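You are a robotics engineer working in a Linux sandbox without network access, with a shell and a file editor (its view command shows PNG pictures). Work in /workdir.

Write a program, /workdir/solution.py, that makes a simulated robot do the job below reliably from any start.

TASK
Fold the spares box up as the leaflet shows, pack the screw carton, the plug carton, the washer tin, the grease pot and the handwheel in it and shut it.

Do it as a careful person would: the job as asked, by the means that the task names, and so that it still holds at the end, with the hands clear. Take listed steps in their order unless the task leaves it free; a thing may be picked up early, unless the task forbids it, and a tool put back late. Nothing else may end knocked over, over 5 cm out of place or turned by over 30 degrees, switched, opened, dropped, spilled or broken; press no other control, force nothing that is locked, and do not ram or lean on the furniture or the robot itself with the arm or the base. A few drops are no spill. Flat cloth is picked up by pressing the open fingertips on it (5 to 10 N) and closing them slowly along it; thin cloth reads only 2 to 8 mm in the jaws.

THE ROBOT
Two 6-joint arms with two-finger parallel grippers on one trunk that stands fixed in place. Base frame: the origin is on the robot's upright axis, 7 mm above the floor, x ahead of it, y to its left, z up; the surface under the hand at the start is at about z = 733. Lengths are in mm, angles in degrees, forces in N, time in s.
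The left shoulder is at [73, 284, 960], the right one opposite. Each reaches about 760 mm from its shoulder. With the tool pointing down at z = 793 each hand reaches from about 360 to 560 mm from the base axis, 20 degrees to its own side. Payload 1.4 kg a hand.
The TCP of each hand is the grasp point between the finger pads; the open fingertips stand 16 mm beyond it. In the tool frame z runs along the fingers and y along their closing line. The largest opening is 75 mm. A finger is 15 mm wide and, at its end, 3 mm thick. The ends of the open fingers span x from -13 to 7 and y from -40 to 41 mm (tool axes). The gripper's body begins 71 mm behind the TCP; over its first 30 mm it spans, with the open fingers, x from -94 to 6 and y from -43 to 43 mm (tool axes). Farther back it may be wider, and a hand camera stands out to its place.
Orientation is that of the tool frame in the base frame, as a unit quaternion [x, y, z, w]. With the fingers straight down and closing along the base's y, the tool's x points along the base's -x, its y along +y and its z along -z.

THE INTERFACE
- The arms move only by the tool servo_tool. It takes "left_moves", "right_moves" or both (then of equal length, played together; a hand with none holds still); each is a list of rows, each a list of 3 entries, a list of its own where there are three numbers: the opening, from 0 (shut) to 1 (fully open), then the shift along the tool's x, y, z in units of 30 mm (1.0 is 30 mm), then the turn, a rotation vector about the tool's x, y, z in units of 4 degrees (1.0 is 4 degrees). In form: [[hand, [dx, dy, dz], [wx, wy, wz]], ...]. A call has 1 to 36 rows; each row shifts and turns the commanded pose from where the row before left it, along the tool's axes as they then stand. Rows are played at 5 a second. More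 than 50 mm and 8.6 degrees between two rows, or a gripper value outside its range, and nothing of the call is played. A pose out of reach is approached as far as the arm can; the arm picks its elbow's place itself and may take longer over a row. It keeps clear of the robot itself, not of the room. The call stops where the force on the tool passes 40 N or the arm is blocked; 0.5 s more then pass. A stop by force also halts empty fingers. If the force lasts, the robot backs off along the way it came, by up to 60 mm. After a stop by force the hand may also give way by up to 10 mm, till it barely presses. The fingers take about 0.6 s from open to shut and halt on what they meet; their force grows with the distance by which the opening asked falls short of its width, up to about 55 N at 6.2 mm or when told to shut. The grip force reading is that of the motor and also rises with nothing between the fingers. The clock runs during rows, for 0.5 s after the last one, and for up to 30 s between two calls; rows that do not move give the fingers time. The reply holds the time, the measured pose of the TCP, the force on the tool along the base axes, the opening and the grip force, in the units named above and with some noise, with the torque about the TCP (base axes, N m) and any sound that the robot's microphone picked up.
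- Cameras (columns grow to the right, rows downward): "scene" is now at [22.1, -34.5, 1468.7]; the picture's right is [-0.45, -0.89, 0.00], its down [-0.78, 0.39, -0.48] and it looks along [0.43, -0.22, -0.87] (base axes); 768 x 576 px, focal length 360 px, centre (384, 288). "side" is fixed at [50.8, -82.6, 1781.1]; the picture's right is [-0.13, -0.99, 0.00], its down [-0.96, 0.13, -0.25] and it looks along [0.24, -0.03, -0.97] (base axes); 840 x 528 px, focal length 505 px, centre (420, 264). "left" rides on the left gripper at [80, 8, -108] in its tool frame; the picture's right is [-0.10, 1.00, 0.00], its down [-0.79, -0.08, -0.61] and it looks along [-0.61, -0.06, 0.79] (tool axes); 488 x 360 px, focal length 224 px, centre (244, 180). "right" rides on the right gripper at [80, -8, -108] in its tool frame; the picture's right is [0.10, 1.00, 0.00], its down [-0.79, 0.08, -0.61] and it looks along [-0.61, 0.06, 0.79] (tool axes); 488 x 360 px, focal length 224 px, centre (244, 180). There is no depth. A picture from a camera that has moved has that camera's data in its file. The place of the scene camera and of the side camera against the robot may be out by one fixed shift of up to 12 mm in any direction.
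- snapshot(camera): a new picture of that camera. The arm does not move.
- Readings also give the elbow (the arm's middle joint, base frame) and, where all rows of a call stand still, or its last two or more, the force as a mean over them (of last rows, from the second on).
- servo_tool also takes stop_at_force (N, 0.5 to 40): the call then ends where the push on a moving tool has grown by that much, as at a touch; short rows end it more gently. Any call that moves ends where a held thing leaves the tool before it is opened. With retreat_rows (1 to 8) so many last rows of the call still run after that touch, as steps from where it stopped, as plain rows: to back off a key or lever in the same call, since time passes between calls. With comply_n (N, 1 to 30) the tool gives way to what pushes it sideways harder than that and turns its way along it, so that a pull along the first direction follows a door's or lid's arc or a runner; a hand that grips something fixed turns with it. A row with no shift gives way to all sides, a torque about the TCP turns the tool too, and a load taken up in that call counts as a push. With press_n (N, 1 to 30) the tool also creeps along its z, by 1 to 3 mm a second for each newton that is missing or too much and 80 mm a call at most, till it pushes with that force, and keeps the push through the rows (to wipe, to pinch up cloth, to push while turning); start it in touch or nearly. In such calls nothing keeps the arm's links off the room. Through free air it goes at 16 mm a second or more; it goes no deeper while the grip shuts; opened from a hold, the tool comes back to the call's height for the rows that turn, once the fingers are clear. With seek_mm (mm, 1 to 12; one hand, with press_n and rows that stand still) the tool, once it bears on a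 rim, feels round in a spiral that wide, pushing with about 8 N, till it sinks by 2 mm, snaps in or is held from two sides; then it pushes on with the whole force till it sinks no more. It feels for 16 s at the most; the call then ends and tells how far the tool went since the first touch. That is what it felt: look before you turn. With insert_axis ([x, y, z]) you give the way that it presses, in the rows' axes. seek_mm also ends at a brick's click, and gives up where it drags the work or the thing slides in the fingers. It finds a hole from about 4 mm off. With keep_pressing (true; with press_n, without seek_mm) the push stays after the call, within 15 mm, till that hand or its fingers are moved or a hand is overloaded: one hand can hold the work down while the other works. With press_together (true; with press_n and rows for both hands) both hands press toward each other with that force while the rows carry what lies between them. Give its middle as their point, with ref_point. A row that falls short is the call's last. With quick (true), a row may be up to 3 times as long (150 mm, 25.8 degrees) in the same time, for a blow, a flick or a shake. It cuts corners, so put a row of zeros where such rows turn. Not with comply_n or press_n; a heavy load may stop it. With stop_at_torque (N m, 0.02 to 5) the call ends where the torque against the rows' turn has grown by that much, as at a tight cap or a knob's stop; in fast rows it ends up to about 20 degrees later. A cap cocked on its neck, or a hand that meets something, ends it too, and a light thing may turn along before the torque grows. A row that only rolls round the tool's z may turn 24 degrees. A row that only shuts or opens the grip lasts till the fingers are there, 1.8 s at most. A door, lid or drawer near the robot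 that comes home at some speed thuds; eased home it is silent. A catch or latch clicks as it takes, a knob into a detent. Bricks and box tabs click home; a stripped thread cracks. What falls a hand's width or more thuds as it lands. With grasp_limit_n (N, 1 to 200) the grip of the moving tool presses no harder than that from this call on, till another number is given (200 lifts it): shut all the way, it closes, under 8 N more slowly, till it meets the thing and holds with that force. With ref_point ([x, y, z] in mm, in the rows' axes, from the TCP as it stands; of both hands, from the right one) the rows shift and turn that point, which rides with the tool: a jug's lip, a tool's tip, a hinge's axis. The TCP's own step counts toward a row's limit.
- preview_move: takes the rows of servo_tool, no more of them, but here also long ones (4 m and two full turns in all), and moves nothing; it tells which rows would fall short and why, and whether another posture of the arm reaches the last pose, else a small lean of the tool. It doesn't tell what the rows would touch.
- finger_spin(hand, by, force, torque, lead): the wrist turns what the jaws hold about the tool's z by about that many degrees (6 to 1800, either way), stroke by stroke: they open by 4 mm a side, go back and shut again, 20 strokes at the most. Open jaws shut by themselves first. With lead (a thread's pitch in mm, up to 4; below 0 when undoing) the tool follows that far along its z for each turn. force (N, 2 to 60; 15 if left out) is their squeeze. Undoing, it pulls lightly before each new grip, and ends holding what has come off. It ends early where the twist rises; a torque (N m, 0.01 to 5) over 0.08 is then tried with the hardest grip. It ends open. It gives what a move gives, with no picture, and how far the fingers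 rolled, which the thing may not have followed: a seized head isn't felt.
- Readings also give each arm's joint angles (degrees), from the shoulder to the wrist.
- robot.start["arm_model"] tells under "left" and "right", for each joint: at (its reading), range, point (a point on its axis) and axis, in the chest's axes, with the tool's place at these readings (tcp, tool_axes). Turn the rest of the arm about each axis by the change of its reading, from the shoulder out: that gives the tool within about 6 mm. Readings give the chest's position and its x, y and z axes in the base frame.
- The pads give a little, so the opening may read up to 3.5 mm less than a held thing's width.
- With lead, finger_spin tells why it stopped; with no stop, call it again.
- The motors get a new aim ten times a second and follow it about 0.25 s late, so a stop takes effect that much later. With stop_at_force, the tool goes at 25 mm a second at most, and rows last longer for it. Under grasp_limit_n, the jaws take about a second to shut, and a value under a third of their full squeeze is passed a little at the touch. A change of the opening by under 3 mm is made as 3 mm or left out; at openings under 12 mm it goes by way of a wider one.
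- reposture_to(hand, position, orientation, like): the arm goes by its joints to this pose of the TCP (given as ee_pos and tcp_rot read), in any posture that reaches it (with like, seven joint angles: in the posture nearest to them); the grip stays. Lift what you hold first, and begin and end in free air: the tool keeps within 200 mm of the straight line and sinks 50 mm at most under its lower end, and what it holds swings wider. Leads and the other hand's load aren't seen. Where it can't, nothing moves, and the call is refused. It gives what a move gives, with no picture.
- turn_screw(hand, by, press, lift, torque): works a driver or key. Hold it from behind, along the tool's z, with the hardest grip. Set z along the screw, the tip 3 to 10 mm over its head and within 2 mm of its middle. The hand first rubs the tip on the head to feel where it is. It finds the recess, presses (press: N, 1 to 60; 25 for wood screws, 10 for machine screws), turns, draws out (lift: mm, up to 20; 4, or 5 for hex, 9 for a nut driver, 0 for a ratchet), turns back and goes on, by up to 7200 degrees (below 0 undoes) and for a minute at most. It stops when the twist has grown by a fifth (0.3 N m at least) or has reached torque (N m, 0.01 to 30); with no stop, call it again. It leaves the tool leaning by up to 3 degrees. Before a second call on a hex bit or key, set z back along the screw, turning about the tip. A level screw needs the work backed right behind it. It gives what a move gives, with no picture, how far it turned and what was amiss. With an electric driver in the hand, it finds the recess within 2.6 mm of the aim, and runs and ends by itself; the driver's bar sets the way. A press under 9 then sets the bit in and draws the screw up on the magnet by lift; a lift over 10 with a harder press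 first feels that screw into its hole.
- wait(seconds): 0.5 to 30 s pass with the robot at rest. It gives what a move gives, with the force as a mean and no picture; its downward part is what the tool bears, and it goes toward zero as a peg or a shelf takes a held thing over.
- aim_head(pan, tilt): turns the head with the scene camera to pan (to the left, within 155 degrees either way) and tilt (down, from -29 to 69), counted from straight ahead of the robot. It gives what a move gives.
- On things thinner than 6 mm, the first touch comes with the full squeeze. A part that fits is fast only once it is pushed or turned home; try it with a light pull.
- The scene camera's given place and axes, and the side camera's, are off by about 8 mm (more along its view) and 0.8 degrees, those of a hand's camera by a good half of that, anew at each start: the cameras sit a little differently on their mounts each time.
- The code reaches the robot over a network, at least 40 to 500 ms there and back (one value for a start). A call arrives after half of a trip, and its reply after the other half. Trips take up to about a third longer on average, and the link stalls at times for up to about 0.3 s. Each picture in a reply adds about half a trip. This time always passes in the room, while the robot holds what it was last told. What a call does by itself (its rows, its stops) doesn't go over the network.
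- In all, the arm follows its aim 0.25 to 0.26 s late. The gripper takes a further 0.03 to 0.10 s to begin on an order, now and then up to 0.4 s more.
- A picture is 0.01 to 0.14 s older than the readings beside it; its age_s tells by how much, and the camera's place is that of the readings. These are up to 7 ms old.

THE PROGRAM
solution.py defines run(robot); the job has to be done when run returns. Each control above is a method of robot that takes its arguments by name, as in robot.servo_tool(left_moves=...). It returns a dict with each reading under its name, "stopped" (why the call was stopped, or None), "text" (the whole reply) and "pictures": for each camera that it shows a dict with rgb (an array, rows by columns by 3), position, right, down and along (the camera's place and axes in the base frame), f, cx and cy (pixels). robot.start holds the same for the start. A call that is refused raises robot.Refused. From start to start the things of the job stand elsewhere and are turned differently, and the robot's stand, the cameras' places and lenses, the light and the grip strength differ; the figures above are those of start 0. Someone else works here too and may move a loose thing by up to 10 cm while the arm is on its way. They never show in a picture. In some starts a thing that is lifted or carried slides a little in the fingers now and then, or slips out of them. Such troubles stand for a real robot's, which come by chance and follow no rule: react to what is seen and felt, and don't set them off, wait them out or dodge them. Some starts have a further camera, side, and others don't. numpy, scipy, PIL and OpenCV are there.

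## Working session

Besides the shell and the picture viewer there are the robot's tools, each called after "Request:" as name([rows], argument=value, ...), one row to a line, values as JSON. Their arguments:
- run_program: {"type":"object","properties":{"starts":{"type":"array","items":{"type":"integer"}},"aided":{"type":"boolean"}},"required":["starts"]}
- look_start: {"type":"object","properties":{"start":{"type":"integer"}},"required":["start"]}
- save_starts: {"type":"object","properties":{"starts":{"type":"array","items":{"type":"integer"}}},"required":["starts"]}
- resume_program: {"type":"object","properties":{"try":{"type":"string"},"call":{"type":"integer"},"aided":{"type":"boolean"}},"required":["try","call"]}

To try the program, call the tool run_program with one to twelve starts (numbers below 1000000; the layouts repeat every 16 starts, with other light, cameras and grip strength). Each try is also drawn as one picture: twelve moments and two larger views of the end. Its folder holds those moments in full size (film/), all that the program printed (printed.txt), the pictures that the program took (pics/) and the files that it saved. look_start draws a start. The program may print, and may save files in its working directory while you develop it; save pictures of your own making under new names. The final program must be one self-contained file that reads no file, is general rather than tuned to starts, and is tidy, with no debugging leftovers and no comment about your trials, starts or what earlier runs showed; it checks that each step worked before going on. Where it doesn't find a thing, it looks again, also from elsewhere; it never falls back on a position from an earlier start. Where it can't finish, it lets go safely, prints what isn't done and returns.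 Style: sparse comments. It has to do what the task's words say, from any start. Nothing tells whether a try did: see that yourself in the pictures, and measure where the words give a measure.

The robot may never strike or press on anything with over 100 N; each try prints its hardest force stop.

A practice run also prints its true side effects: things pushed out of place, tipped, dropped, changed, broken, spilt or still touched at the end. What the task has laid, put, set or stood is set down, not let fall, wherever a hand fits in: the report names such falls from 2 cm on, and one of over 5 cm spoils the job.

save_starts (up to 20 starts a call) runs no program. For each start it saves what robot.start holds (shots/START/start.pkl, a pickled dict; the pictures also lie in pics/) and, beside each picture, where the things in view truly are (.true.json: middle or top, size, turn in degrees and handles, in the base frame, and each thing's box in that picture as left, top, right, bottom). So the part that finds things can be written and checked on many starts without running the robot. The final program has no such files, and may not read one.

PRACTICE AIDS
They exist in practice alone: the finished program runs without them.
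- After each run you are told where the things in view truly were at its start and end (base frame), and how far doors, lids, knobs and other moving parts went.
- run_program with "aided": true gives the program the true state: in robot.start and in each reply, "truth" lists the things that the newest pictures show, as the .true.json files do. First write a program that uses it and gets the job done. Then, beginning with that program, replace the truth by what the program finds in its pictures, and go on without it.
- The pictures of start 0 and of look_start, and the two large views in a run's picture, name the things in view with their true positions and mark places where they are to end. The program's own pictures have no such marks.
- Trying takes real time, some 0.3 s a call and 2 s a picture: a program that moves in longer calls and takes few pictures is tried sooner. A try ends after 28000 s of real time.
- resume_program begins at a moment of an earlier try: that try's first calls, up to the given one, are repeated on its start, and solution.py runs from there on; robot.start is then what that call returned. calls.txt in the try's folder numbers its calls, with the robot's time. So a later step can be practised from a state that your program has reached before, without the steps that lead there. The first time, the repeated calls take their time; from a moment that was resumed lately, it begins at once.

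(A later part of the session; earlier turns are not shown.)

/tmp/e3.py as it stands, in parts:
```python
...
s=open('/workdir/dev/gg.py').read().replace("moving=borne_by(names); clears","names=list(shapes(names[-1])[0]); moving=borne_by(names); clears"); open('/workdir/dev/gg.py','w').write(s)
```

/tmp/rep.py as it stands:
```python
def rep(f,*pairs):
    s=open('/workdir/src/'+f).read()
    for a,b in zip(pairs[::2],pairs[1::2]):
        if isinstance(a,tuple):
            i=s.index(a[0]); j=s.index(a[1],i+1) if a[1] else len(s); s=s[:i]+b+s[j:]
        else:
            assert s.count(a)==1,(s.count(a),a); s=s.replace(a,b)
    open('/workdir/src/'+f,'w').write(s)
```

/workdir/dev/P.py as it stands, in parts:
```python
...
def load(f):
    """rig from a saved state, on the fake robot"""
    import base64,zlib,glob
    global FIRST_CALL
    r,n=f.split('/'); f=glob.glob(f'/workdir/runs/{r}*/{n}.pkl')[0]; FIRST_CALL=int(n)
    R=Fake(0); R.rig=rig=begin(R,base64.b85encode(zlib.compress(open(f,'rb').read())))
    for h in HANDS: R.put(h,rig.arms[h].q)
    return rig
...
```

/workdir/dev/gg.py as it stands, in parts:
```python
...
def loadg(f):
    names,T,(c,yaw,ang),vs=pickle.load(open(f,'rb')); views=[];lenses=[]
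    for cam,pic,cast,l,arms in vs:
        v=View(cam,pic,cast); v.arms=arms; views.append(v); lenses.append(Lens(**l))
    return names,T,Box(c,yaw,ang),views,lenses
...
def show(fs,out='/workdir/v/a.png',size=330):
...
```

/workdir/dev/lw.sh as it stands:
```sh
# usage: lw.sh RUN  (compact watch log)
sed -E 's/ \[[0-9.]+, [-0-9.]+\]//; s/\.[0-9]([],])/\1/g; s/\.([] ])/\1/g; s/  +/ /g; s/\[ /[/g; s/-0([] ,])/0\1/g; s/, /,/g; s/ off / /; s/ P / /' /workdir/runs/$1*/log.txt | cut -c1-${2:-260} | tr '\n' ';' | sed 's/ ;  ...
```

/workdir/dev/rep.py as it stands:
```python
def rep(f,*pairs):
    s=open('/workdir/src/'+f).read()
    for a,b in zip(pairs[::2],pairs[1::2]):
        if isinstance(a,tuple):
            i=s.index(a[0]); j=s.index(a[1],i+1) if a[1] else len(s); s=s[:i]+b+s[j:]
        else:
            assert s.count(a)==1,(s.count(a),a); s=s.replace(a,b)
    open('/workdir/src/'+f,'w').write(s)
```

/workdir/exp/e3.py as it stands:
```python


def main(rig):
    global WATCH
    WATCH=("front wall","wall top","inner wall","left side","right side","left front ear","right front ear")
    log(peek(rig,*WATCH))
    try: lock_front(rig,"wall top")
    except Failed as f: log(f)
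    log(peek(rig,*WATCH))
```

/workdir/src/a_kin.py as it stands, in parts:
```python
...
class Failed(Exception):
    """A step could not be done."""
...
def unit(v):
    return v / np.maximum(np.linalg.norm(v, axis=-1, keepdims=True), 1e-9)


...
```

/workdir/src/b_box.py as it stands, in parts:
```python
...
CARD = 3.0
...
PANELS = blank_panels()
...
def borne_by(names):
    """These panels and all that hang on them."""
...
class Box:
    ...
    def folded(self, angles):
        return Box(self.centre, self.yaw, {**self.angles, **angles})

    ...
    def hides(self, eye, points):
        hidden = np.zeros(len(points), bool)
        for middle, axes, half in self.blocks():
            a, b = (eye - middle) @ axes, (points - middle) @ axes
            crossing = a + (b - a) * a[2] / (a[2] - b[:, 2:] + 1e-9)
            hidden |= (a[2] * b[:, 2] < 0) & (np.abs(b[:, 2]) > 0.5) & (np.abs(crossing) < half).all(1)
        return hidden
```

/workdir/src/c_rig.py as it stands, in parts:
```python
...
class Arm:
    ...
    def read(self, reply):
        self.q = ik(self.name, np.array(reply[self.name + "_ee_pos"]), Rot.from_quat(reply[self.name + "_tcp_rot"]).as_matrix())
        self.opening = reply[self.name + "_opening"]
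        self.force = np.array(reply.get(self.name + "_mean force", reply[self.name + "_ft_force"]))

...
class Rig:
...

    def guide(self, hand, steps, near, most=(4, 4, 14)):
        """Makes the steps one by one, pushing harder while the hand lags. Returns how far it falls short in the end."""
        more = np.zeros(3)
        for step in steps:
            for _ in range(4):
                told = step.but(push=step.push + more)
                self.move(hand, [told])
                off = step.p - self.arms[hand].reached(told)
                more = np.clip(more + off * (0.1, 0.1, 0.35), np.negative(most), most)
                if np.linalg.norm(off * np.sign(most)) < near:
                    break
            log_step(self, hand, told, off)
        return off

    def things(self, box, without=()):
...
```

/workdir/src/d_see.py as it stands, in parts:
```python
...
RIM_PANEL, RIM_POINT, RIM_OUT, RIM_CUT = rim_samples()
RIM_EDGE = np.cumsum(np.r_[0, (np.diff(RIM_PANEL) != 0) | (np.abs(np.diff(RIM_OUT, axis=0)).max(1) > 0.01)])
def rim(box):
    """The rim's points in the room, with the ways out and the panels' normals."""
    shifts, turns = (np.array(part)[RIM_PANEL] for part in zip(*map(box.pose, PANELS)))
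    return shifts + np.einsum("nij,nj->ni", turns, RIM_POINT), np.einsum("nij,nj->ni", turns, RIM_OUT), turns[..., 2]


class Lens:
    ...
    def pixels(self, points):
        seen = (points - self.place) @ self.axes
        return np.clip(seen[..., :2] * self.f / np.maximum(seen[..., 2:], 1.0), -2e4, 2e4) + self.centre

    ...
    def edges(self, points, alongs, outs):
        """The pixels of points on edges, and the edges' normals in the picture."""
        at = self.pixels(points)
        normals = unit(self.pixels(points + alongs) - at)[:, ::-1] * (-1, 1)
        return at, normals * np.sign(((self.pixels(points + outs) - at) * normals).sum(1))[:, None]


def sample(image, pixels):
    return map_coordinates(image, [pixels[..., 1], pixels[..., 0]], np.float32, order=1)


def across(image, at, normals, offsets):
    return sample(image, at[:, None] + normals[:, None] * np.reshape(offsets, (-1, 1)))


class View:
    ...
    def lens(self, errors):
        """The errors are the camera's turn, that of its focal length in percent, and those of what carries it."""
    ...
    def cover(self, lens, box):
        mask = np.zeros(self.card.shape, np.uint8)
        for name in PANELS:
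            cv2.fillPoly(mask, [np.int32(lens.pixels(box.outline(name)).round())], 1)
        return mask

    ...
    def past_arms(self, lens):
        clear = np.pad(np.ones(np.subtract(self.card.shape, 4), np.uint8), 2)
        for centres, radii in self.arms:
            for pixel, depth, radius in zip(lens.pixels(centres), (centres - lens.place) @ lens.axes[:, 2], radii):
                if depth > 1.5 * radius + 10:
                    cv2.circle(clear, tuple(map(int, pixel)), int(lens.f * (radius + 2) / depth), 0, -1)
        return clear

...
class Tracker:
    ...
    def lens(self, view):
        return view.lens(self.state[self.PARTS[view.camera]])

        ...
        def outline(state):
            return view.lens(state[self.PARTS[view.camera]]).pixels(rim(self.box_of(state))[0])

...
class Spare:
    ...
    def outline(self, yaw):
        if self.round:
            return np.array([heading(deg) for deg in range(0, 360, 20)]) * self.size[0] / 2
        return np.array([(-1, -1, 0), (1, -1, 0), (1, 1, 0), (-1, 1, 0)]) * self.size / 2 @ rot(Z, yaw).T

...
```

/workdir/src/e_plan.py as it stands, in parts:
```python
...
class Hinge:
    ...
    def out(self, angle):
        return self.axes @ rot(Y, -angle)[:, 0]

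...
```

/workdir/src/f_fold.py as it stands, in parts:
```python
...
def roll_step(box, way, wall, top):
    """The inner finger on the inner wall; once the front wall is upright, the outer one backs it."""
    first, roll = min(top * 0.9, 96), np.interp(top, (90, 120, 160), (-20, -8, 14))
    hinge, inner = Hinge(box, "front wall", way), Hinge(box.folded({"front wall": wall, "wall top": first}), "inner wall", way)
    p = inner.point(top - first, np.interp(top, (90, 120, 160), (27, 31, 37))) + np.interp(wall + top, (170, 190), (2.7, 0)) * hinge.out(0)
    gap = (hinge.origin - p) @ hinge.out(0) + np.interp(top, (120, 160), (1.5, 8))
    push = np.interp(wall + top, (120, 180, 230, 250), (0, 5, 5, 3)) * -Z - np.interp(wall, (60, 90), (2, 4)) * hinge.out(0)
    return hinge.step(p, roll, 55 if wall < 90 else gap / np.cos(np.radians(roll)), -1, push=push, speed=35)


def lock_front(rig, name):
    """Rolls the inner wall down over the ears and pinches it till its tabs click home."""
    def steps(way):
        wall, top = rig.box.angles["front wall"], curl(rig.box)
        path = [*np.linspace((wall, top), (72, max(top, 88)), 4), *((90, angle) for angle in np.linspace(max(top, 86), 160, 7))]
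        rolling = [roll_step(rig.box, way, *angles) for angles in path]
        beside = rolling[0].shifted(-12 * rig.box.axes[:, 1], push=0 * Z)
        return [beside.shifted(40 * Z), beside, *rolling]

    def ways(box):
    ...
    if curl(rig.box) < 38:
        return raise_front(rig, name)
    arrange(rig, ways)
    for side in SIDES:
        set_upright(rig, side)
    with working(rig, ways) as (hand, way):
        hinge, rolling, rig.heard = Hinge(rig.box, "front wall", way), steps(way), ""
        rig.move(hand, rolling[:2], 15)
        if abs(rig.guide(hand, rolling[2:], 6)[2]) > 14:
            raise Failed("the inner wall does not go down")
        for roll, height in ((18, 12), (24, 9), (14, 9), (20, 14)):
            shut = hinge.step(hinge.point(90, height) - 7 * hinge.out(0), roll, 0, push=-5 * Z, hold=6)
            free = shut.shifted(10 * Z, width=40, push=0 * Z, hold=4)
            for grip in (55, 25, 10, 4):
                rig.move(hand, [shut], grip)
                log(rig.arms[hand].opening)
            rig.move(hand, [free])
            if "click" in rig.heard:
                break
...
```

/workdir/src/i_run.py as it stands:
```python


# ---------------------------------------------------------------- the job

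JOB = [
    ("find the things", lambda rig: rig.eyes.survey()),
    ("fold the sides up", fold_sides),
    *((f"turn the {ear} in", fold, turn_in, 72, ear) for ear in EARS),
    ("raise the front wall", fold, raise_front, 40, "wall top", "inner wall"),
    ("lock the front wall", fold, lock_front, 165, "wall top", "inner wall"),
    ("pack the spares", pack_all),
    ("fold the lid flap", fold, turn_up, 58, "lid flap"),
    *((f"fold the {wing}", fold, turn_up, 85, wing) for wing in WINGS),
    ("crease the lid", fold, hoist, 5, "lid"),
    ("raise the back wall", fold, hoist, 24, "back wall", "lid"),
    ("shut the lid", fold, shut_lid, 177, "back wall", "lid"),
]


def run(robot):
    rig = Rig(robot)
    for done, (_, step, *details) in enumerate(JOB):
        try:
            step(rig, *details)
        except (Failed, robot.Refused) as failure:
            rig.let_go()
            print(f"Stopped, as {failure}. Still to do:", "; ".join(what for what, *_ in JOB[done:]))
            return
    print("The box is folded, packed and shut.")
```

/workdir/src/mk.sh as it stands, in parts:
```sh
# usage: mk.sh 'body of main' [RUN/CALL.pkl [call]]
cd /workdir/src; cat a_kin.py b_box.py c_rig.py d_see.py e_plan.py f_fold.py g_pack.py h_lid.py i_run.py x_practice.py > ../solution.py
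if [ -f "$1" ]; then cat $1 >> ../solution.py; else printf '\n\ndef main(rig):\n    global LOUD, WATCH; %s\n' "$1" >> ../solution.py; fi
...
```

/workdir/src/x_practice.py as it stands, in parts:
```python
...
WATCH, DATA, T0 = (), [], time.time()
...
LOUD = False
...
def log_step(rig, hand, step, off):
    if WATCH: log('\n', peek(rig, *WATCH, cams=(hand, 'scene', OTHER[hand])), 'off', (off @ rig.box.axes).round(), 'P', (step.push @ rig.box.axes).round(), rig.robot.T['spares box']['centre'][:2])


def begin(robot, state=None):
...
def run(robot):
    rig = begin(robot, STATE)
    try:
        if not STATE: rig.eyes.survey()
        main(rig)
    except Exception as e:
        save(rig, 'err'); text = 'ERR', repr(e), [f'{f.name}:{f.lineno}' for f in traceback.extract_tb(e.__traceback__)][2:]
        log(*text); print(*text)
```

```bash
cd /workdir/dev; grep -n "guide(" ../src/*.py; python3 - <<'E'
from rep import rep
rep('c_rig.py','''    def guide(self, hand, steps, near, most=(4, 4, 14)):
        """Makes the steps one by one, pushing harder while the hand lags. Returns how far it falls short in the end."""''',
'''    def guide(self, hand, steps, near, most, stuck=np.inf):
        """Makes the steps one by one, pushing harder while the hand lags, unless it is stuck so far above one."""''',
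'''            log_step(self, hand, told, off)
        return off''','''            log_step(self, hand, told, off)
            if -off[2] > stuck:
                raise Failed("something is in the fingers' way")''')
rep('f_fold.py',('        path = [*np.linspace((wall, top), (72,','        rolling = [roll_step'),'''        tops = np.maximum((80, 97, 78, 97, 110, 123, 136, 148, 160), top)
        path = [*np.linspace((wall, top), (86, top + 8), 5), *((90, angle) for angle in tops)]
''',
'''        if abs(rig.guide(hand, rolling[2:], 6)[2]) > 14:
            raise Failed("the inner wall does not go down")
''','''        rig.guide(hand, rolling[2:], 6, (4, 4, 8), 11)
''','''"""Rolls the inner wall down over the ears and pinches it till its tabs click home."""''','''"""Rolls the inner wall down over the ears, easing off once so that they spring back, and pinches it till its tabs click home."""''',
'np.interp(top, (90, 120, 160), (-20, -8, 14))','np.interp(top, (80, 120, 160), (-22, -8, 14))')
E
cat ../src/g_pack.py
```

```text
../src/c_rig.py:181:    def guide(self, hand, steps, near, most=(4, 4, 14)):
../src/f_fold.py:238:        if abs(rig.guide(hand, rolling[2:], 6)[2]) > 14:
../src/h_lid.py:114:    rig.guide(hand, steps, 3, (3, 0, 7))


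# ---------------------------------------------------------------- packing

CARTON_SLOTS = [(-41, -28), (41, -28)]
ROUND_SLOTS = [(-55, 38), (0, 58), (55, 38)]


def grasps(rig, name, pitches, skews, rolls=(0,), shifts=(0,)):
    """The ways to set the open fingers round a spare, each with the yaw and the width that it then has in them."""
    spare, options = rig.spares[name], []
    ways = product(range(0, 360, 15), (0,), (0,)) if spare.round else product(range(0, 360, 90), skews, shifts)
    for (side, skew, shift), pitch, roll in product(ways, pitches, rolls):
        length, width = np.roll(spare.size[:2], side // 90)
        width, height = spare.hub or (width, 0)
        R, steep = rot(Z, spare.yaw + side + skew) @ rot(X, roll) @ DOWN @ rot(Y, -pitch), max(pitch - 31, 0)
        fits = min(width + abs(skew) * 0.6, np.hypot(length, width)) < 68 and width * abs(R[2, 1]) < 9
        if fits and abs(shift) <= max(length / 2 - 10 - abs(skew) * width / 100, 0):
            p = spare.foot + shift * heading(spare.yaw + side) + max(height + abs(R[2, 1]) * width / 2, 3 * (pitch - 52)) * Z
            down = Step(p, R, min(1.35 * width + 11 + abs(skew) / 2, OPEN), lowest(R), speed=45)
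            over = down.but(p=p + 60 * Z - R[:, 2] * (16 + steep * np.array([6, 6, 1])), R=R @ rot(Y, steep))
            cost = (pitch / 18) ** 2 + (roll / 5) ** 2 + (abs(skew) + abs(shift)) / 2 + width / 3
            options += [Option(hand, [over, down], cost, (spare.yaw + skew, width)) for hand in HANDS]
    return rig.rate(options, ("bench", "walls", "base", name))


def transfers(rig, name, goals):
    """The ways to lift a spare to one of these places, the best first."""
    spare, options = rig.spares[name], []
    for grasp, goal, turn in product(grasps(rig, name, (-12, 0, 12, 22, 31), (-12, 0, 12))[:60], goals, range(0, 360, 30)):
        (over, down), (yaw, width) = grasp.steps, grasp.way
        there = down.shifted(goal - spare.foot, R=rot(Z, rig.box.yaw + turn - yaw) @ down.R, width=width + 14)
        askew = 0 if spare.round else 10 * abs(heading(turn)[1])
        options.append(Option(grasp.hand, [over, there.shifted(72 * Z), there], askew - grasp.merit, down))
    return [option for option in rig.rate(options, ("bench", "base", name)) if option.merit > -65]


def stretch(p):
    return np.hypot(p[..., 0] - 60, np.abs(p[..., 1]) - 300)


def draws(rig, name):
    """The ways to slide a spare nearer to the robot and away from what is round it, the best first."""
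    spare = rig.spares[name]
    things = rig.walls + rig.box.blocks(["base"]) + [other.block() for other in rig.spares.values() if other is not spare]
    goals = np.array([spare.foot + far * heading(way) for far in (40, 80, 120) for way in range(0, 360, 15)])
    gaps = block_gaps(np.linspace(spare.foot, goals, 9) + 10 * Z, spare.size[0] / 2, things)
    clear = (gaps.min(0) >= np.minimum(gaps[0], 12)) & (rig.inland(goals) > 70)
    costs = np.maximum(stretch(goals), 450) / 4 - block_gaps(goals, 90, rig.walls) / 4 - np.minimum(gaps[-1], 40) / 2
    options, pinches = [], grasps(rig, name, (0, 20, 32, 41, 47, 52, 56), range(-48, 49, 12), (-22, -11, 0, 11, 22), (-16, -8, 0, 8, 16))
    for grasp, k in product(pinches[:30], np.flatnonzero(clear)):
        over, down = grasp.steps
        there = down.but(p=down.p + goals[k] - spare.foot)
        options.append(Option(grasp.hand, [over, there.but(p=there.p + 60 * Z), there], costs[k] - grasp.merit, down))
    return rig.rate(options, ("bench", "walls", "base", name))


def shift(rig, name, plan, lifted):
    """Returns whether the spare stayed in the fingers all the way."""
    arm, spare, (over, above, there), down = rig.arms[plan.hand], rig.spares[name], plan.steps, plan.way
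    rig.move(arm.name, [down])
    down = down.but(push=np.clip(0.15 * (down.p - arm.reached(down)), -2, 2) - 2 * Z)
    rig.move(arm.name, [down, down.but(width=0, hold=7)], 30 if spare.hub else 14)
    log_grasp(rig, arm, down)
    try:
        for step in [over, above.but(speed=110)] * lifted + [there.but(push=-1.5 * Z * lifted, hold=1)]:
            if arm.opening > 10:
                rig.move(arm.name, [step.but(width=0)])
    except Failed:
        rig.move(arm.name, [step.but(width=0) for step in [above, over, down] * lifted])
        raise
    held, (p, R) = arm.opening > 10, arm.pose(arm.aim, down.at)
    rig.move(arm.name, [there.but(p=p, R=R, hold=4), there.but(p=p + max(above.p[2] - p[2], 0) * Z, R=R)])
    spare.foot = spare.foot + held * (there.p - down.p)
    return held


def deliver(rig, name, goals):
    """Gets a spare to one of these places, sliding it nearer first if it can't be lifted from where it is."""
    eyes, spare, seen_by = rig.eyes, rig.spares[name], None
    for _ in range(24):
        lifts, before = transfers(rig, name, goals), spare.foot
        plan = max(lifts or draws(rig, name), key=lambda option: option.merit + 12 * (option.hand == seen_by), default=None)
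        if not plan:
            break
        rig.make_way(plan.hand, plan.steps)
        rig.travel(plan.hand, plan.steps[0])
        if not seen_by:
            if eyes.spot(name, eyes.glance(plan.hand), 260) and np.linalg.norm(spare.foot - before) < 25:
                seen_by = plan.hand
            else:
                log('unseen')
                eyes.search(name)
            log(f'look{plan.hand[0]}', round(np.linalg.norm(spare.foot - before)))
            continue
        eyes.confirm()
        seen_by, held = None, shift(rig, name, plan, bool(lifts))
        if not (held and eyes.spot(name, eyes.glance(plan.hand), 60)):
            log('unseen')
            eyes.search(name)
        log('held' if held else 'LOST', 'lift' if lifts else 'draw', np.linalg.norm(goals - spare.foot, axis=1).min().round())
        if held and np.linalg.norm(goals - spare.foot, axis=1).min() < 11:
            return
    raise Failed(f"the {name} could not be moved")


def clear_way(rig, goal):
    """Sets the spares aside that would be in the way of the box."""
    poses = np.linspace([*rig.box.centre, rig.box.yaw], [*goal.centre, goal.yaw], 11)[1:]
    spots = np.array([(x, y, goal.centre[2]) for x, y in product(range(250, 650, 15), range(-520, 150, 15))])
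    spots = spots[(rig.inland(spots) > 50) & (stretch(spots) < 570)]
    for name, spare in rig.spares.items():
        if leeway(rig.box, poses, spare.foot).min() < spare.radius + 8:
            others = [other.block() for other in rig.spares.values() if other is not spare]
            gaps = [leeway(rig.box, poses[:, None], spots).min(0) - spare.radius, block_gaps(spots, spare.radius, others), block_gaps(spots, 70, rig.walls)]
            log('aside', name)
            deliver(rig, name, spots[np.argsort(np.abs(stretch(spots) - 400) / 20 - np.min(gaps, 0))[:30:3]])


def stow(rig):
    """From now on the spares go where the box goes."""
    box = rig.box
    rig.packed = [((middle - box.centre) @ box.axes, box.axes.T @ axes, half) for middle, axes, half in map(Spare.block, rig.spares.values())]
    rig.spares.clear()


def pack_all(rig):
    def ways(box):
        turns = [box.axes @ leaning(yaw) @ rot(Y, -pitch) for yaw, pitch in product((0, 180), (0, 15))]
        return [([Option(hand, [Step(box.at(*slot, 15), R, 50) for slot in CARTON_SLOTS + ROUND_SLOTS], 10) for R in turns], ALL_CARD)]

    def free(slot):
        return all(np.linalg.norm(spare.foot - slot) > 30 for spare in rig.spares.values())

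    hand, tried = HANDS[int(sum(spare.foot[1] for spare in rig.spares.values()) < 0)], []
    log_start(rig, 'pack')
    arrange(rig, ways)
    for _ in range(12):
        outside = [name for name, spare in rig.spares.items() if not rig.box.holds(spare.foot)]
        if not outside:
            return stow(rig)
        name = min(outside, key=lambda name: (tried.count(name), stretch(rig.spares[name].foot)))
        slots = [rig.box.at(*slot, CARD) for slot in (ROUND_SLOTS if rig.spares[name].round else CARTON_SLOTS)]
        tried.append(name)
        log('|', name)
        try:
            deliver(rig, name, list(filter(free, slots)) or slots)
        except Failed as failure:
            log('FAILED', failure)
            rig.let_go()
            rig.eyes.track()
            rig.eyes.search(name)
    raise Failed("not packed: " + ", ".join(outside))
```

```bash
cd /workdir/src; cat > mk.sh <<'E'
# usage: mk.sh 'body of main' [RUN_startS/CALL ...]
cd /workdir/src; cat a_kin.py b_box.py c_rig.py d_see.py e_plan.py f_fold.py g_pack.py h_lid.py i_run.py x_practice.py > ../solution.py
if [ -f "$1" ]; then cat $1 >> ../solution.py; else printf '\n\ndef main(rig):\n    global LOUD, WATCH; %s\n' "$1" >> ../solution.py; fi
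shift
python3 -c "
import sys,zlib,base64,glob,os
S=[]
for a in sys.argv[1:]:
    r,n=a.split('/'); f=glob.glob(f'/workdir/runs/{r}/{n}.pkl')[0]
    t=[float(l.split()[1]) for l in open(os.path.dirname(f)+'/calls.txt') if l.split()[0]==n][0]
    S.append((t,int(n),a,base64.b85encode(zlib.compress(open(f,'rb').read()))))
ts=sorted(s[0] for s in S); assert all(b-a>4 for a,b in zip(ts,ts[1:])),ts
print('STATES =',S)" "$@" >> ../solution.py
python3 -m py_compile ../solution.py; rm -rf ../__pycache__
E
cd ../dev; python3 - <<'E'
from rep import rep
rep('x_practice.py','''    rig = begin(robot, STATE)
''','''    global FIRST_CALL, WHICH
    if 't' not in robot.start: robot.start = robot.wait(seconds=0.5)
    _, FIRST_CALL, WHICH, STATE = min(STATES, key=lambda s: abs(s[0] + 1 - robot.start['t']), default=(0, 0, '', None))
    rig = begin(robot, STATE)
''')
E
cd ../src; sh mk.sh ../exp/e3.py 130_start3/640
```

```text
(no output)
```

Request:
resume_program(try="130_start3", call=640, aided=true)

```text
start 3: the program ran to its end; ended at 1388 s after 120 calls; force stops 0; side effects: none; picture: runs/132_start3/film.png
truly, at the start (base frame, mm): spares box middle [340.0, 200.0, 744.0], turned 67.0 degrees; screw carton middle [456.0, -81.0, 754.0], turned 53.0 degrees; spares box inside top [338.0, 200.0, 746.0], turned 67.0 degrees; plug carton middle [572.0, -178.0, 754.0], turned 119.0 degrees; washer tin middle [692.0, -66.0, 753.0], turned -22.0 degrees; grease pot middle [578.0, -76.0, 755.0], turned 117.0 degrees; handwheel middle [598.0, 23.0, 755.0], turned 178.0 degrees; spares box left side middle [290.0, 84.0, 744.0], turned to 0.0 degrees (shut 90.0, open 0.0); spares box left back ear middle [183.0, 130.0, 744.0], turned to 0.0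 degrees (shut 90.0, open 0.0); spares box back wall middle [233.0, 246.0, 744.0], turned to -0.0 degrees (shut 90.0, open 0.0); spares box left front ear middle [397.0, 37.0, 744.0], turned to -0.0 degrees (shut 90.0, open 0.0); spares box front wall middle [446.0, 153.0, 744.0], turned to -0.0 degrees (shut 90.0, open 0.0); spares box wall top middle [472.0, 142.0, 744.0], turned to -0.0 degrees (shut 90.0, open 0.0); spares box inner wall middle [497.0, 132.0, 744.0], turned to -0.0 degrees (shut 90.0, open 0.0); spares box right side middle [390.0, 315.0, 744.0], turned to 0.0 degrees (shut 90.0, open 0.0); spares box right back ear middle [284.0, 361.0, 744.0], turned to 0.0 degrees (shut 90.0, open 0.0)
truly, at the end (base frame, mm): spares box middle [334.0, 123.0, 744.0], turned 23.0 degrees; screw carton middle [429.0, -109.0, 754.0], turned 74.0 degrees; spares box inside top [333.0, 124.0, 746.0], turned 23.0 degrees; plug carton middle [572.0, -178.0, 754.0], turned 119.0 degrees; washer tin middle [692.0, -66.0, 753.0], turned -22.0 degrees; grease pot middle [578.0, -76.0, 755.0], turned 117.0 degrees; handwheel middle [598.0, 23.0, 755.0], turned 178.0 degrees; spares box left back ear middle [230.0, 179.0, 769.0], turned to 81.5 degrees (shut 90.0, open 0.0); spares box back wall middle [288.0, 230.0, 744.0], turned to 0.0 degrees (shut 90.0, open 0.0); spares box right back ear middle [366.0, 236.0, 769.0], turned to 82.1 degrees (shut 90.0, open 0.0); spares box left side middle [240.0, 83.0, 769.0], turned to 90.2 degrees (shut 90.0, open 0.0); spares box right side middle [427.0, 162.0, 769.0], turned to 90.2 degrees (shut 90.0, open 0.0); spares box wall top middle [368.0, 41.0, 794.0], turned to 79.7 degrees (shut 90.0, open 0.0); spares box inner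 wall middle [367.0, 45.0, 770.0], turned to 99.3 degrees (shut 90.0, open 0.0); spares box front wall middle [370.0, 38.0, 769.0], turned to 89.5 degrees (shut 90.0, open 0.0); spares box left front ear middle [302.0, 13.0, 769.0], turned to 89.6 degrees (shut 90.0, open 0.0)
truly, parts that move: spares box left side turns from 90 (shut) to 0 (open) degrees: 0 at the start, 0 to 90.3 on the way, 90.2 at the end; spares box left back ear turns from 90 (shut) to 0 (open) degrees: 0 at the start, 0 to 81.6 on the way, 81.5 at the end; spares box back wall turns from 90 (shut) to 0 (open) degrees: -0 at the start, -0.2 to 0.1 on the way, 0 at the end; spares box left front ear turns from 90 (shut) to 0 (open) degrees: -0 at the start, -0 to 104.5 on the way, 89.6 at the end; spares box front wall turns from 90 (shut) to 0 (open) degrees: -0 at the start, -0 to 90.6 on the way, 89.5 at the end; spares box wall top turns from 90 (shut) to 0 (open) degrees: -0 at the start, -0 to 98.4 on the way, 79.7 at the end; spares box inner wall turns from 90 (shut) to 0 (open) degrees: -0 at the start, -0 to 108.8 on the way, 99.3 at the end; spares box right side turns from 90 (shut) to 0 (open) degrees: 0 at the start, 0 to 90.2 on the way, 90.2 at the end
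```

```bash
cd /workdir; sh dev/lw.sh 132
```

```text
[None,None,None,84,None,None,None] plan-20 r (20,1,10) 25,50 plan-4 l (0,-1,-10) place -56->-7 340,120,23 slid l 2 2 plan-5 l (0,1,0) plan-21 r (-20,1,10) -25,50;[19,59,1,89,None,81,78] [5 -3 0] [0 2 0];[34,62,1,87,None,82,78] [4 -2 2] [0 2 0];[43,69,2,86,None,83,80] [0 0 -1] [1 1 1];[51,79,4,86,None,84,81] [-2 0 -1] [1 2 -1];[62,90,5,85,None,85,89] [-2 -1 2] [1 3 -3];[82,84,5,86,None,96,102] [-1 2 2] [1 3 -4];[90,83,5,87,None,104,111] [-1 -4 -4] [0 4 -4];[88,79,4,88,None,90,91] [0 -3 4] [0 3 -2];[90,84,5,88,None,92,92] [0 -3 -3] [0 2 -4];[90,96,9,90,None,91,91] [0 -2 -2] [0 2 -5];[90,98,14,90,None,90,90] [-1 -4 -5] [0 2 -6];[90,98,33,90,None,90,90] [-1 -5 -1] [0 1 -7];[90,97,51,90,None,89,89] [0 -4 5] [0 0 -1];[90,97,59,90,None,90,90] [0 -6 0] [1 -1 2] 15.1 15.4 16.5 16.8 [750 click,click] 17.9 18.5 20.2 20.7 [89,79,99,90,90,89,None] ;
```

```bash
cd /workdir/dev; python3 - <<'E'
from rep import rep
rep('f_fold.py','(86, top + 8), 5)','(93, top + 6), 5)','55 if wall < 90 else gap / np.cos(np.radians(roll))','gap / np.cos(np.radians(roll)) if wall == 90 else 55')
E
python3 - <<'E'
import glob,pickle,numpy as np,collections
short=lambda k:''.join(w[0] for w in k.split())
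fs=[f for f in sorted(glob.glob('/workdir/runs/*/g*.pkl')) ]
print(len(fs), collections.Counter(f.split('/')[3][:3] for f in fs))
bad=[];E=collections.defaultdict(list)
for f in fs:
    if int(f.split('/')[3][:3])<100: continue
    names,T,(c,yaw,ang),vs=pickle.load(open(f,'rb'))
    if any(n not in T for n in names): continue
    if 'wall top' in names: e=[ang['front wall']-T['front wall'],ang['wall top']+ang['inner wall']-T['wall top']-T['inner wall']]
    elif 'side' in names[-1]: e=[ang[names[-1]]-T[names[-1]]]
    else: e=[ang[n]-T[n] for n in names[:2]]
    e=max(e,key=abs); E[short(names[-1])[-2:] if 'wing' in names[-1] or 'inner' in names[-1] else names[0].split()[-1] if len(names)!=3 or 'side' not in names[-1] else 'side'].append(e)
    if abs(e)>5: bad.append(f"{f.split('runs/')[1][:-4].replace('_start','_')} {short(names[-1])}{len(vs)} {[round(T[n]) for n in names]}{[round(ang[n]) for n in names]}".replace(', ',','))
print('; '.join(bad)); print({k:(len(v),np.median(v).round(1),np.percentile(np.abs(v),80).round(1),int((np.abs(v)>5).sum())) for k,v in E.items()})
E
```

```text
872 Counter({'105': 358, '121': 267, '093': 69, '091': 32, '112': 30, '117': 16, '101': 15, '113': 12, '118': 8, '109': 5, '115': 4, '129': 4, '120': 3, '128': 3, '130': 3, '114': 2, '020': 1, '024': 1, '032': 1, '034': 1, '039': 1, '041': 1, '042': 1, '044': 1, '046': 1, '047': 1, '048': 1, '049': 1, '050': 1, '052': 1, '053': 1, '054': 1, '057': 1, '058': 1, '059': 1, '060': 1, '061': 1, '062': 1, '063': 1, '064': 1, '065': 1, '066': 1, '067': 1, '075': 1, '076': 1, '077': 1, '078': 1, '079': 1, '080': 1, '081': 1, '083': 1, '084': 1, '085': 1, '086': 1, '088': 1, '103': 1, '106': 1})Traceback (most recent call last):
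  File "<stdin>", line 8, in <module>
ValueError: too many values to unpack (expected 4)
```

```bash
cd /workdir/dev; cat > gs.py <<'E'
import glob,pickle,numpy as np,collections,sys
short=lambda k:''.join(w[0] for w in k.split())
def err(names,T,ang):
    if 'wall top' in names: e=[ang['front wall']-T['front wall'],ang['wall top']+ang['inner wall']-T['wall top']-T['inner wall']]
    elif 'side' in names[-1]: e=[ang[names[-1]]-T[names[-1]]]
    else: e=[ang[n]-T[n] for n in names[:2]]
    return max(e,key=abs)
def kind(names): return 'side' if 'side' in names[-1] else 'front' if 'wall top' in names else 'lid' if 'lid' in names else names[0].split()[-1]
def tag(f): return f.split('runs/')[1][:-4].replace('_start','_')
def path(t): return '/workdir/runs/'+t.replace('_','_start')+'.pkl'
def report(rows,lim=5):
    bad=[];E=collections.defaultdict(list)
    for f,names,T,ang in rows:
        e=err(names,T,ang); E[kind(names)].append(e)
        if abs(e)>lim: bad.append(f"{tag(f)} {short(names[-1])}{[round(T[n]) for n in names]}{[round(ang[n]) for n in names]}".replace(', ',','))
    print('; '.join(bad)); print(' '.join(f'{k}: n{len(v)} med{np.median(v):.1f} p80 {np.percentile(np.abs(v),80):.1f} bad{(np.abs(v)>5).sum()};' for k,v in E.items()))
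def files(*pats): return [f for p in pats for f in sorted(glob.glob(f'/workdir/runs/{p}*/g[0-9]*.pkl'))]
if __name__=='__main__':
    rows=[]
    for f in files(*sys.argv[1:]):
        names,T,(c,yaw,ang),vs=pickle.load(open(f,'rb'))
        if all(n in T for n in names): rows.append((f,names,T,ang))
    report(rows,6)
E
python3 gs.py 105 11 12 13
```

```text
105_1/g1062 l[6,16][12,9]; 105_1/g1154 l[5,28][9,18]; 105_1/g1162 l[3,28][14,12]; 105_1/g1211 l[3,28][14,38]; 105_1/g1219 l[2,11][7,29]; 105_1/g1263 l[1,11][66,53]; 105_1/g1271 l[1,6][10,-5]; 105_1/g1329 l[1,5][9,-5]; 105_1/g1377 l[1,4][6,-4]; 105_1/g1387 l[1,4][8,-2]; 105_1/g358 rfe[78][97]; 105_1/g781 lf[38][30]; 105_1/g940 llw[51][57]; 105_10/g1152 l[33,9][37,2]; 105_10/g1178 l[37,10][44,1]; 105_10/g1243 l[40,95][86,96]; 105_11/g1057 llw[92][98]; 105_11/g1076 l[15,7][21,0]; 105_11/g1112 l[15,7][35,8]; 105_11/g1145 l[27,94][86,95]; 105_11/g524 iw[50,22,2][44,23,6]; 105_11/g710 lf[0][8]; 105_11/g736 lf[0][6]; 105_11/g857 lf[67][75]; 105_2/g1138 llw[91][97]; 105_2/g1180 l[0,6][15,4]; 105_2/g1217 l[14,8][35,7]; 105_2/g1243 l[34,9][41,4]; 105_2/g667 iw[43,19,0][47,6,6]; 105_2/g706 iw[42,22,0][47,9,6]; 105_3/g1128 l[4,1][5,-7]; 105_3/g1156 l[4,0][9,-8]; 105_3/g1212 l[5,0][7,-7]; 105_3/g1240 l[5,0][8,-7]; 105_3/g1248 l[5,0][9,-7]; 105_6/g1232 l[0,4][16,4]; 105_6/g1268 l[17,7][33,6]; 105_6/g1276 l[33,7][37,1]; 105_6/g1294 l[33,8][42,2]; 105_6/g1335 l[38,82][82,87]; 105_6/g598 iw[51,28,2][57,20,0]; 105_7/g1097 llw[40][29]; 105_7/g1214 l[7,16][12,9]; 105_7/g1222 l[8,16][12,9]; 105_7/g1300 l[9,67][47,43]; 105_7/g1304 l[9,67][43,47]; 105_7/g1306 l[9,67][40,50]; 105_7/g1310 l[9,67][32,58]; 105_7/g1312 l[9,67][33,57]; 105_7/g1320 l[9,67][70,20]; 105_7/g1322 l[9,67][78,12]; 105_7/g1332 l[8,53][76,98]; 112_9/g1100 l[0,20][25,14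]; 112_9/g1108 l[19,20][3,44]; 112_9/g1118 l[19,20][22,13]; 112_9/g1151 l[19,55][51,55]; 112_9/g1159 l[37,49][50,35]; 112_9/g1171 l[53,57][89,16]; 112_9/g1179 l[53,57][61,48]; 112_9/g1190 l[0,73][52,28]; 112_9/g1198 l[14,48][90,45]; 112_9/g1202 l[14,48][91,45]; 112_9/g1204 l[14,48][92,45]; 112_9/g1208 l[14,48][91,45]; 112_9/g1217 l[14,48][32,-3]; 112_9/g1222 l[14,48][92,93]; 113_9/g1157 lf[19,55,25][50,55,26]; 113_9/g1175 lf[53,56,25][66,44,57]; 113_9/g1296 lf[48,55,35][44,61,30]; 115_9/g1101 lf[0,20,49][29,9,69]; 115_9/g1109 lf[25,20,49][19,27,48]; 118_9/g1100 lf[0,19,64][16,19,69]; 118_9/g1122 lf[17,19,64][51,84,49]; 118_9/g1126 lf[17,19,64][53,78,59]; 118_9/g1128 lf[17,19,64][57,89,46]; 118_9/g1132 lf[17,19,64][61,20,26]; 118_9/g1134 lf[17,19,64][65,29,46]; 118_9/g1138 lf[17,19,64][61,24,26]; 120_9/g1100 lf[0,15,65][19,12,71]; 121_1/g1107 iw[59,27,80][45,69,8]; 121_1/g1169 iw[56,37,80][47,72,4]; 121_1/g1227 iw[58,37,80][39,86,8]; 121_1/g221 rs[0,0,8][2,-4,38]; 121_1/g240 rs[0,0,10][-4,-4,40]; 121_1/g260 rs[0,0,10][-4,-4,39]; 121_1/g274 rs[0,0,10][-2,-4,49]; 121_1/g407 lfe[82][73]; 121_1/g533 rfe[81][94]; 121_12/g1017 lf[0,12,64][19,10,72]; 121_12/g1063 lf[17,92,88][85,96,89]; 121_12/g518 iw[51,26,2][53,16,2]; 121_13/g1087 lf[0,16,63][19,13,64]; 121_13/g1155 lf[17,16,85][84,97,89]; 121_13/g549 iw[0,0,0][6,-1,-6]; 121_13/g578 iw[0,0,0][6,-4,-3]; 121_13/g626 iw[51,25,2][56,12,5]; 121_13/g825 lf[17][24]; 121_14/g414 ls[0,-12,85][-12,-15,91]; 121_14/g868 iw[53,30,66][46,96,15]; 121_3/g443 rfe[78][99]; 121_3/g812 iw[49,18,0][31,45,2]; 121_3/g945 iw[67,3,0][29,16,0]; 121_3/g951 iw[67,3,0][45,24,0]; 121_3/g957 iw[67,3,0][72,61,6]; 121_5/g1108 llw[85][93]; 121_5/g1121 llw[85][100]; 121_5/g1270 lf[15,49,66][43,52,49]; 121_5/g1346 lf[47,49,65][76,88,26]; 121_5/g1350 lf[47,49,65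][76,91,24]; 121_5/g1352 lf[47,49,65][74,16,0]; 121_5/g1356 lf[47,49,65][76,68,27]; 121_5/g1359 lf[47,49,65][75,89,26]; 121_5/g1363 lf[47,49,65][72,18,0]; 121_5/g232 ls[0,-16,87][-14,-20,93]; 121_5/g617 iw[64,24,1][70,15,2]; 121_5/g955 rlw[6][56]; 121_6/g1021 iw[7,48,1][12,33,8]; 121_6/g221 ls[0,0,41][-1,4,33]; 121_6/g551 iw[0,0,0][1,12,4]; 121_6/g629 iw[6,44,-1][11,28,4]; 121_6/g708 iw[6,45,0][13,22,6]; 121_6/g791 iw[6,45,0][12,29,7]; 121_7/g79 ls[0,0,16][-3,0,10]; 121_8/g1004 iw[61,97,3][60,53,0]; 121_8/g1151 iw[22,90,2][42,103,14]; 121_8/g706 iw[59,1,2][46,10,5]; 121_8/g809 iw[60,97,-4][45,61,7]; 121_8/g873 iw[61,97,-2][58,51,2]; 121_8/g937 iw[61,97,2][61,47,4]; 129_3/g799 iw[52,52,50][51,93,15]; 130_3/g717 iw[52,56,22][53,48,37]
side: n229 med-0.0 p80 2.2 bad11; wing: n93 med-0.1 p80 2.5 bad11; lid: n165 med-0.2 p80 29.3 bad87; ear: n90 med-0.3 p80 2.7 bad4; front: n79 med0.2 p80 11.9 bad37; flap: n49 med-1.0 p80 3.4 bad6;
```

```bash
cd /workdir/dev; python3 - <<'E'
from gg import *
from gs import path
show([path(t) for t in ('121_1/g221','121_3/g443','121_5/g1121','121_5/g955')],size=330)
E
```

```text
(no output)
```

View /workdir/v/a.png

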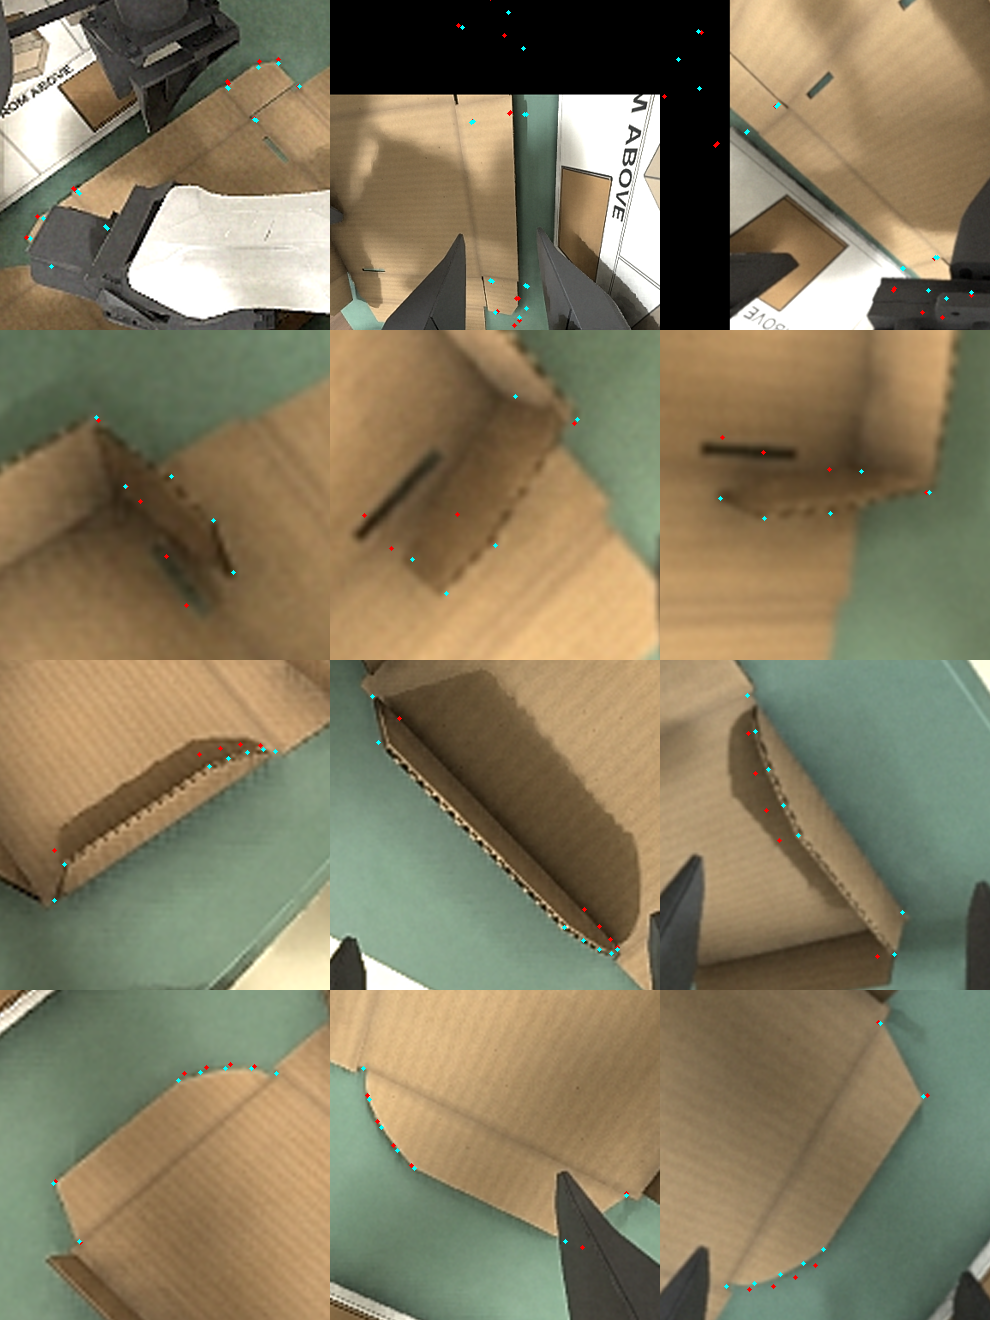

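```bash
cd /workdir/dev; python3 - <<'E'
from gg import *
from gs import path,files,kind
import collections
Ps=np.arange(4,14.1,0.5); A=collections.defaultdict(list)
for f in files('121')[::3]:
    names,T,box,views,lenses=loadg(f); k=kind(names)
    if k=='lid' or any(n not in T for n in names): continue
    tb=box.folded({n:T[n] for n in names}); o=tb.outline(names[-1])
    a,b={'side':(1,2),'ear':(1,2),'wing':(4,5),'flap':(2,3),'front':(2,3)}[k]; L=np.linalg.norm(o[a]-o[b]); s=np.arange(0,L,0.7); pts=o[a]+np.outer(s,unit(o[b]-o[a]))
    if T[names[-1]]<50 and k!='front': continue
    for v,l in zip(views,lenses):
        x=sample(v.light,l.pixels(pts)); w=np.hanning(len(s)); x=(x-x@w/w.sum())*w
        A[k,v.camera=='scene'].append([abs(x@np.exp(2j*np.pi*s/P))/w.sum()*1000 for P in Ps])
print(Ps)
for k,v in sorted(A.items()): print(k,len(v),np.median(v,0).round().astype(int))
E
```

```text
[ 4.   4.5  5.   5.5  6.   6.5  7.   7.5  8.   8.5  9.   9.5 10.  10.5 11.  11.5 12.  12.5 13.  13.5 14. ]
('ear', False) 18 [ 5  4  4  3 10 20 29 32 30 25 20 18 14 12  9  8  7  7  7  8  7]
('ear', True) 9 [ 1  1  1  1  2  4  5  6  7  7  8  8  8  9  9 10 12 14 15 15 15]
('flap', False) 6 [ 5  5  5  7  8  9 10 10 11 11  9 10 14 13 13 17 16 20 23 24 23]
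('flap', True) 3 [0 0 0 0 0 0 1 0 1 1 1 1 2 2 2 1 1 2 3 3 2]
('front', False) 34 [0 0 0 1 1 1 1 1 1 1 1 2 2 2 1 1 2 2 2 2 2]
('front', True) 17 [0 0 0 0 0 0 1 1 1 1 1 1 1 1 1 1 1 2 1 2 2]
('side', False) 24 [ 7  2  1  2  2  2  2 39 23  5  5  6  6  6  5  4  5  6  5  5  5]
('side', True) 12 [1 1 1 1 1 1 1 7 4 2 2 3 3 3 4 3 2 3 4 4 3]
('wing', False) 12 [15  4  2  2  4  3 10 29 25  9  5  6  5  4  5  6  6  7  7  7  8]
('wing', True) 6 [1 1 1 0 1 1 3 9 8 5 4 4 4 4 4 5 5 6 5 4 4]
```

```bash
cd /workdir/dev; cat > gf.py <<'E'
from gg import *
from gs import path,files,kind
from multiprocessing import Pool
def feats(self,lens,clear,box,names):
    points, outs, faces = rim(box)
    own = np.isin(RIM_PANEL, [list(PANELS).index(name) for name in names])
    own[own] = ~box.hides(lens.place, points[own] + outs[own])
    points, outs, faces = points[own], outs[own], faces[own]
    alongs, sights = np.cross(outs, faces), unit(lens.place - points)
    facing, at = (outs * sights).sum(1) > 0, lens.pixels(points)
    weight = np.minimum(np.linalg.norm(lens.pixels(points + 7 * alongs) - at, axis=1), 7) * sample(clear, at)
    cut=weight * RIM_CUT[own] * facing
    a = cut @ sample(self.flutes, at); b=0
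    for face in (faces, -faces):
        sides = across(self.light, *lens.edges(points + face * CARD / 2, alongs, np.cross(alongs, sights)), (-1, 1))
        steps = np.tanh((sides[:, 1] - sides[:, 0]) / 0.3) * (facing | ((face * sights).sum(1) > 0))
        b += np.abs(np.bincount(RIM_EDGE[own], weight * steps, 1)).sum()
    near = points + np.multiply.outer(np.arange(-1.5, 2) * 7.7 / 4, alongs)
    waves = cut * (sample(self.light, lens.pixels(near)) * np.exp(2j * np.pi / 7.7 * (near * alongs).sum(2))).mean(0)
    d = np.hypot(*(np.bincount(RIM_EDGE[own], part, 1) for part in (waves.real, waves.imag))).sum()
    return a,b,self.kind[(self.cover(lens, box) & clear) > 0].sum(),d
def one(f):
    names,T,box,views,lenses=loadg(f); k=kind(names)
    if k in('lid','front') or any(n not in T for n in names): return
    clears=[v.past_arms(l) for v,l in zip(views,lenses)]; mv=borne_by(names); tb=box.folded({n:T[n] for n in names})
    return f,k,T[names[-1]],np.array([[feats(v,l,c,tb.folded({names[-1]:a}),mv) for v,l,c in zip(views,lenses,clears)] for a in np.arange(0,112,1.5)])
if __name__=='__main__':
    R=[r for r in Pool(2).map(one,files('105','11','12')) if r]; pickle.dump(R,open('/tmp/gf.pkl','wb'))
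E
time OMP_NUM_THREADS=1 OPENBLAS_NUM_THREADS=1 python3 gf.py; python3 - <<'E'
import pickle,numpy as np
from itertools import product
from gs import tag
R=pickle.load(open('/tmp/gf.pkl','rb')); A=np.arange(0,112,1.5); F=np.array([r[3].sum(1) for r in R]); T=np.array([r[2] for r in R]); out=[]
for w in product((0,0.5,1,2),(1,),(0.04,0.08,0.16,0.3),(0,30,60,120,240)):
    e=np.abs(A[(F@w).argmax(1)]-T); out.append(((e>5).sum(),(e>9).sum(),np.minimum(e,10).mean().round(2),w))
out.sort(key=lambda o:o[2]); print(len(R),[tuple(map(float,o[:3]))+o[3] for o in out[:8]],[o for o in out if o[3]==(2,1,0.08,0)])
w=out[0][3]; est=A[(F@w).argmax(1)]; print('; '.join(f'{tag(r[0])} {r[1]} {t:.0f}>{a:.0f}' for r,t,a in zip(R,T,est) if abs(t-a)>5))
E
```

```text
461 [(26.0, 8.0, 1.88, 0.5, 1, 0.16, 30), (28.0, 10.0, 1.9, 0, 1, 0.16, 30), (26.0, 8.0, 1.9, 1, 1, 0.16, 30), (31.0, 10.0, 1.91, 0, 1, 0.16, 0), (31.0, 10.0, 1.92, 0, 1, 0.3, 30), (30.0, 11.0, 1.93, 0.5, 1, 0.08, 30), (31.0, 9.0, 1.93, 0.5, 1, 0.3, 30), (31.0, 8.0, 1.94, 1, 1, 0.3, 30)] [(np.int64(52), np.int64(17), np.float64(2.23), (2, 1, 0.08, 0))]
105_1/g940 wing 51>57; 105_10/g465 ear -9>2; 105_11/g710 flap 0>9; 105_11/g736 flap 0>8; 105_11/g764 flap 0>6; 105_11/g857 flap 67>74; 105_2/g497 ear 85>80; 105_2/g955 flap 65>58; 105_3/g192 side 0>6; 112_9/g831 flap 73>66; 121_1/g221 side 8>36; 121_1/g274 side 10>48; 121_12/g377 ear -12>0; 121_12/g716 flap 17>10; 121_13/g825 flap 17>22; 121_14/g363 side 16>9; 121_3/g443 ear 78>99; 121_5/g104 side 21>15; 121_5/g924 flap 71>64; 121_5/g955 wing 6>56; 121_6/g204 side 14>9; 121_6/g221 side 41>30; 121_6/g418 ear -11>6; 121_6/g470 ear 84>78; 121_7/g79 side 16>9; 121_7/g96 side 42>36
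real	2m41.594s
user	4m45.279s
sys	0m3.798s
```

```bash
cd /workdir/dev; python3 - <<'E'
import pickle,numpy as np
from gs import tag
np.set_printoptions(linewidth=200)
R={tag(r[0]):r for r in pickle.load(open('/tmp/gf.pkl','rb'))}; A=np.arange(0,112,1.5)
for t,s in (('121_3/g443',slice(46,72,2)),('121_5/g1121',slice(50,72,2)),('121_7/g96',slice(18,34,2)),('121_5/g924',slice(38,54,2))):
    r=R[t]; print(t,r[2],A[s]); print((r[3].sum(1)[s]-r[3].sum(1)[s].min(0)*(0,0,1,0)).T.__mul__(np.array([1,1,0.1,30])[:,None]).round().astype(int))
E
```

```text
121_3/g443 78.4 [ 69.  72.  75.  78.  81.  84.  87.  90.  93.  96.  99. 102. 105.]
[[ 6  6  7 10 12 10  7  8 14 22 26 19 16]
 [49 55 77 88 75 52 45 63 69 66 86 76 68]
 [ 4  6  7  7  7  7  6  6  5  3  2  0  0]
 [29 25 19 25 40 25 14 16 19 27 49 42 41]]
121_5/g1121 84.7 [ 75.  78.  81.  84.  87.  90.  93.  96.  99. 102. 105.]
[[ 15  22  28  48  54  70  80  81 113 126  81]
 [199 215 256 366 431 359 271 282 291 382 352]
 [ 26  54  81 107 106  80  49  16   0   0   0]
 [ 45  55 111 452  98  55  52  50  67  75  82]]
121_7/g96 42.1 [27. 30. 33. 36. 39. 42. 45. 48.]
[[108 127 114  85  44  18  13  14]
 [440 634 737 966 968 806 578 398]
 [ 90 116 158 186 171 129  80   0]
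 [ 85 369 433 714 245  97 108  75]]
121_5/g924 70.6 [57. 60. 63. 66. 69. 72. 75. 78.]
[[ 48  49  38  25  19  18  21  30]
 [153 204 280 309 258 139 111 108]
 [ 59  81 115 130 122  84  47   0]
 [ 71  73  70  54  50  46  44  33]]
```

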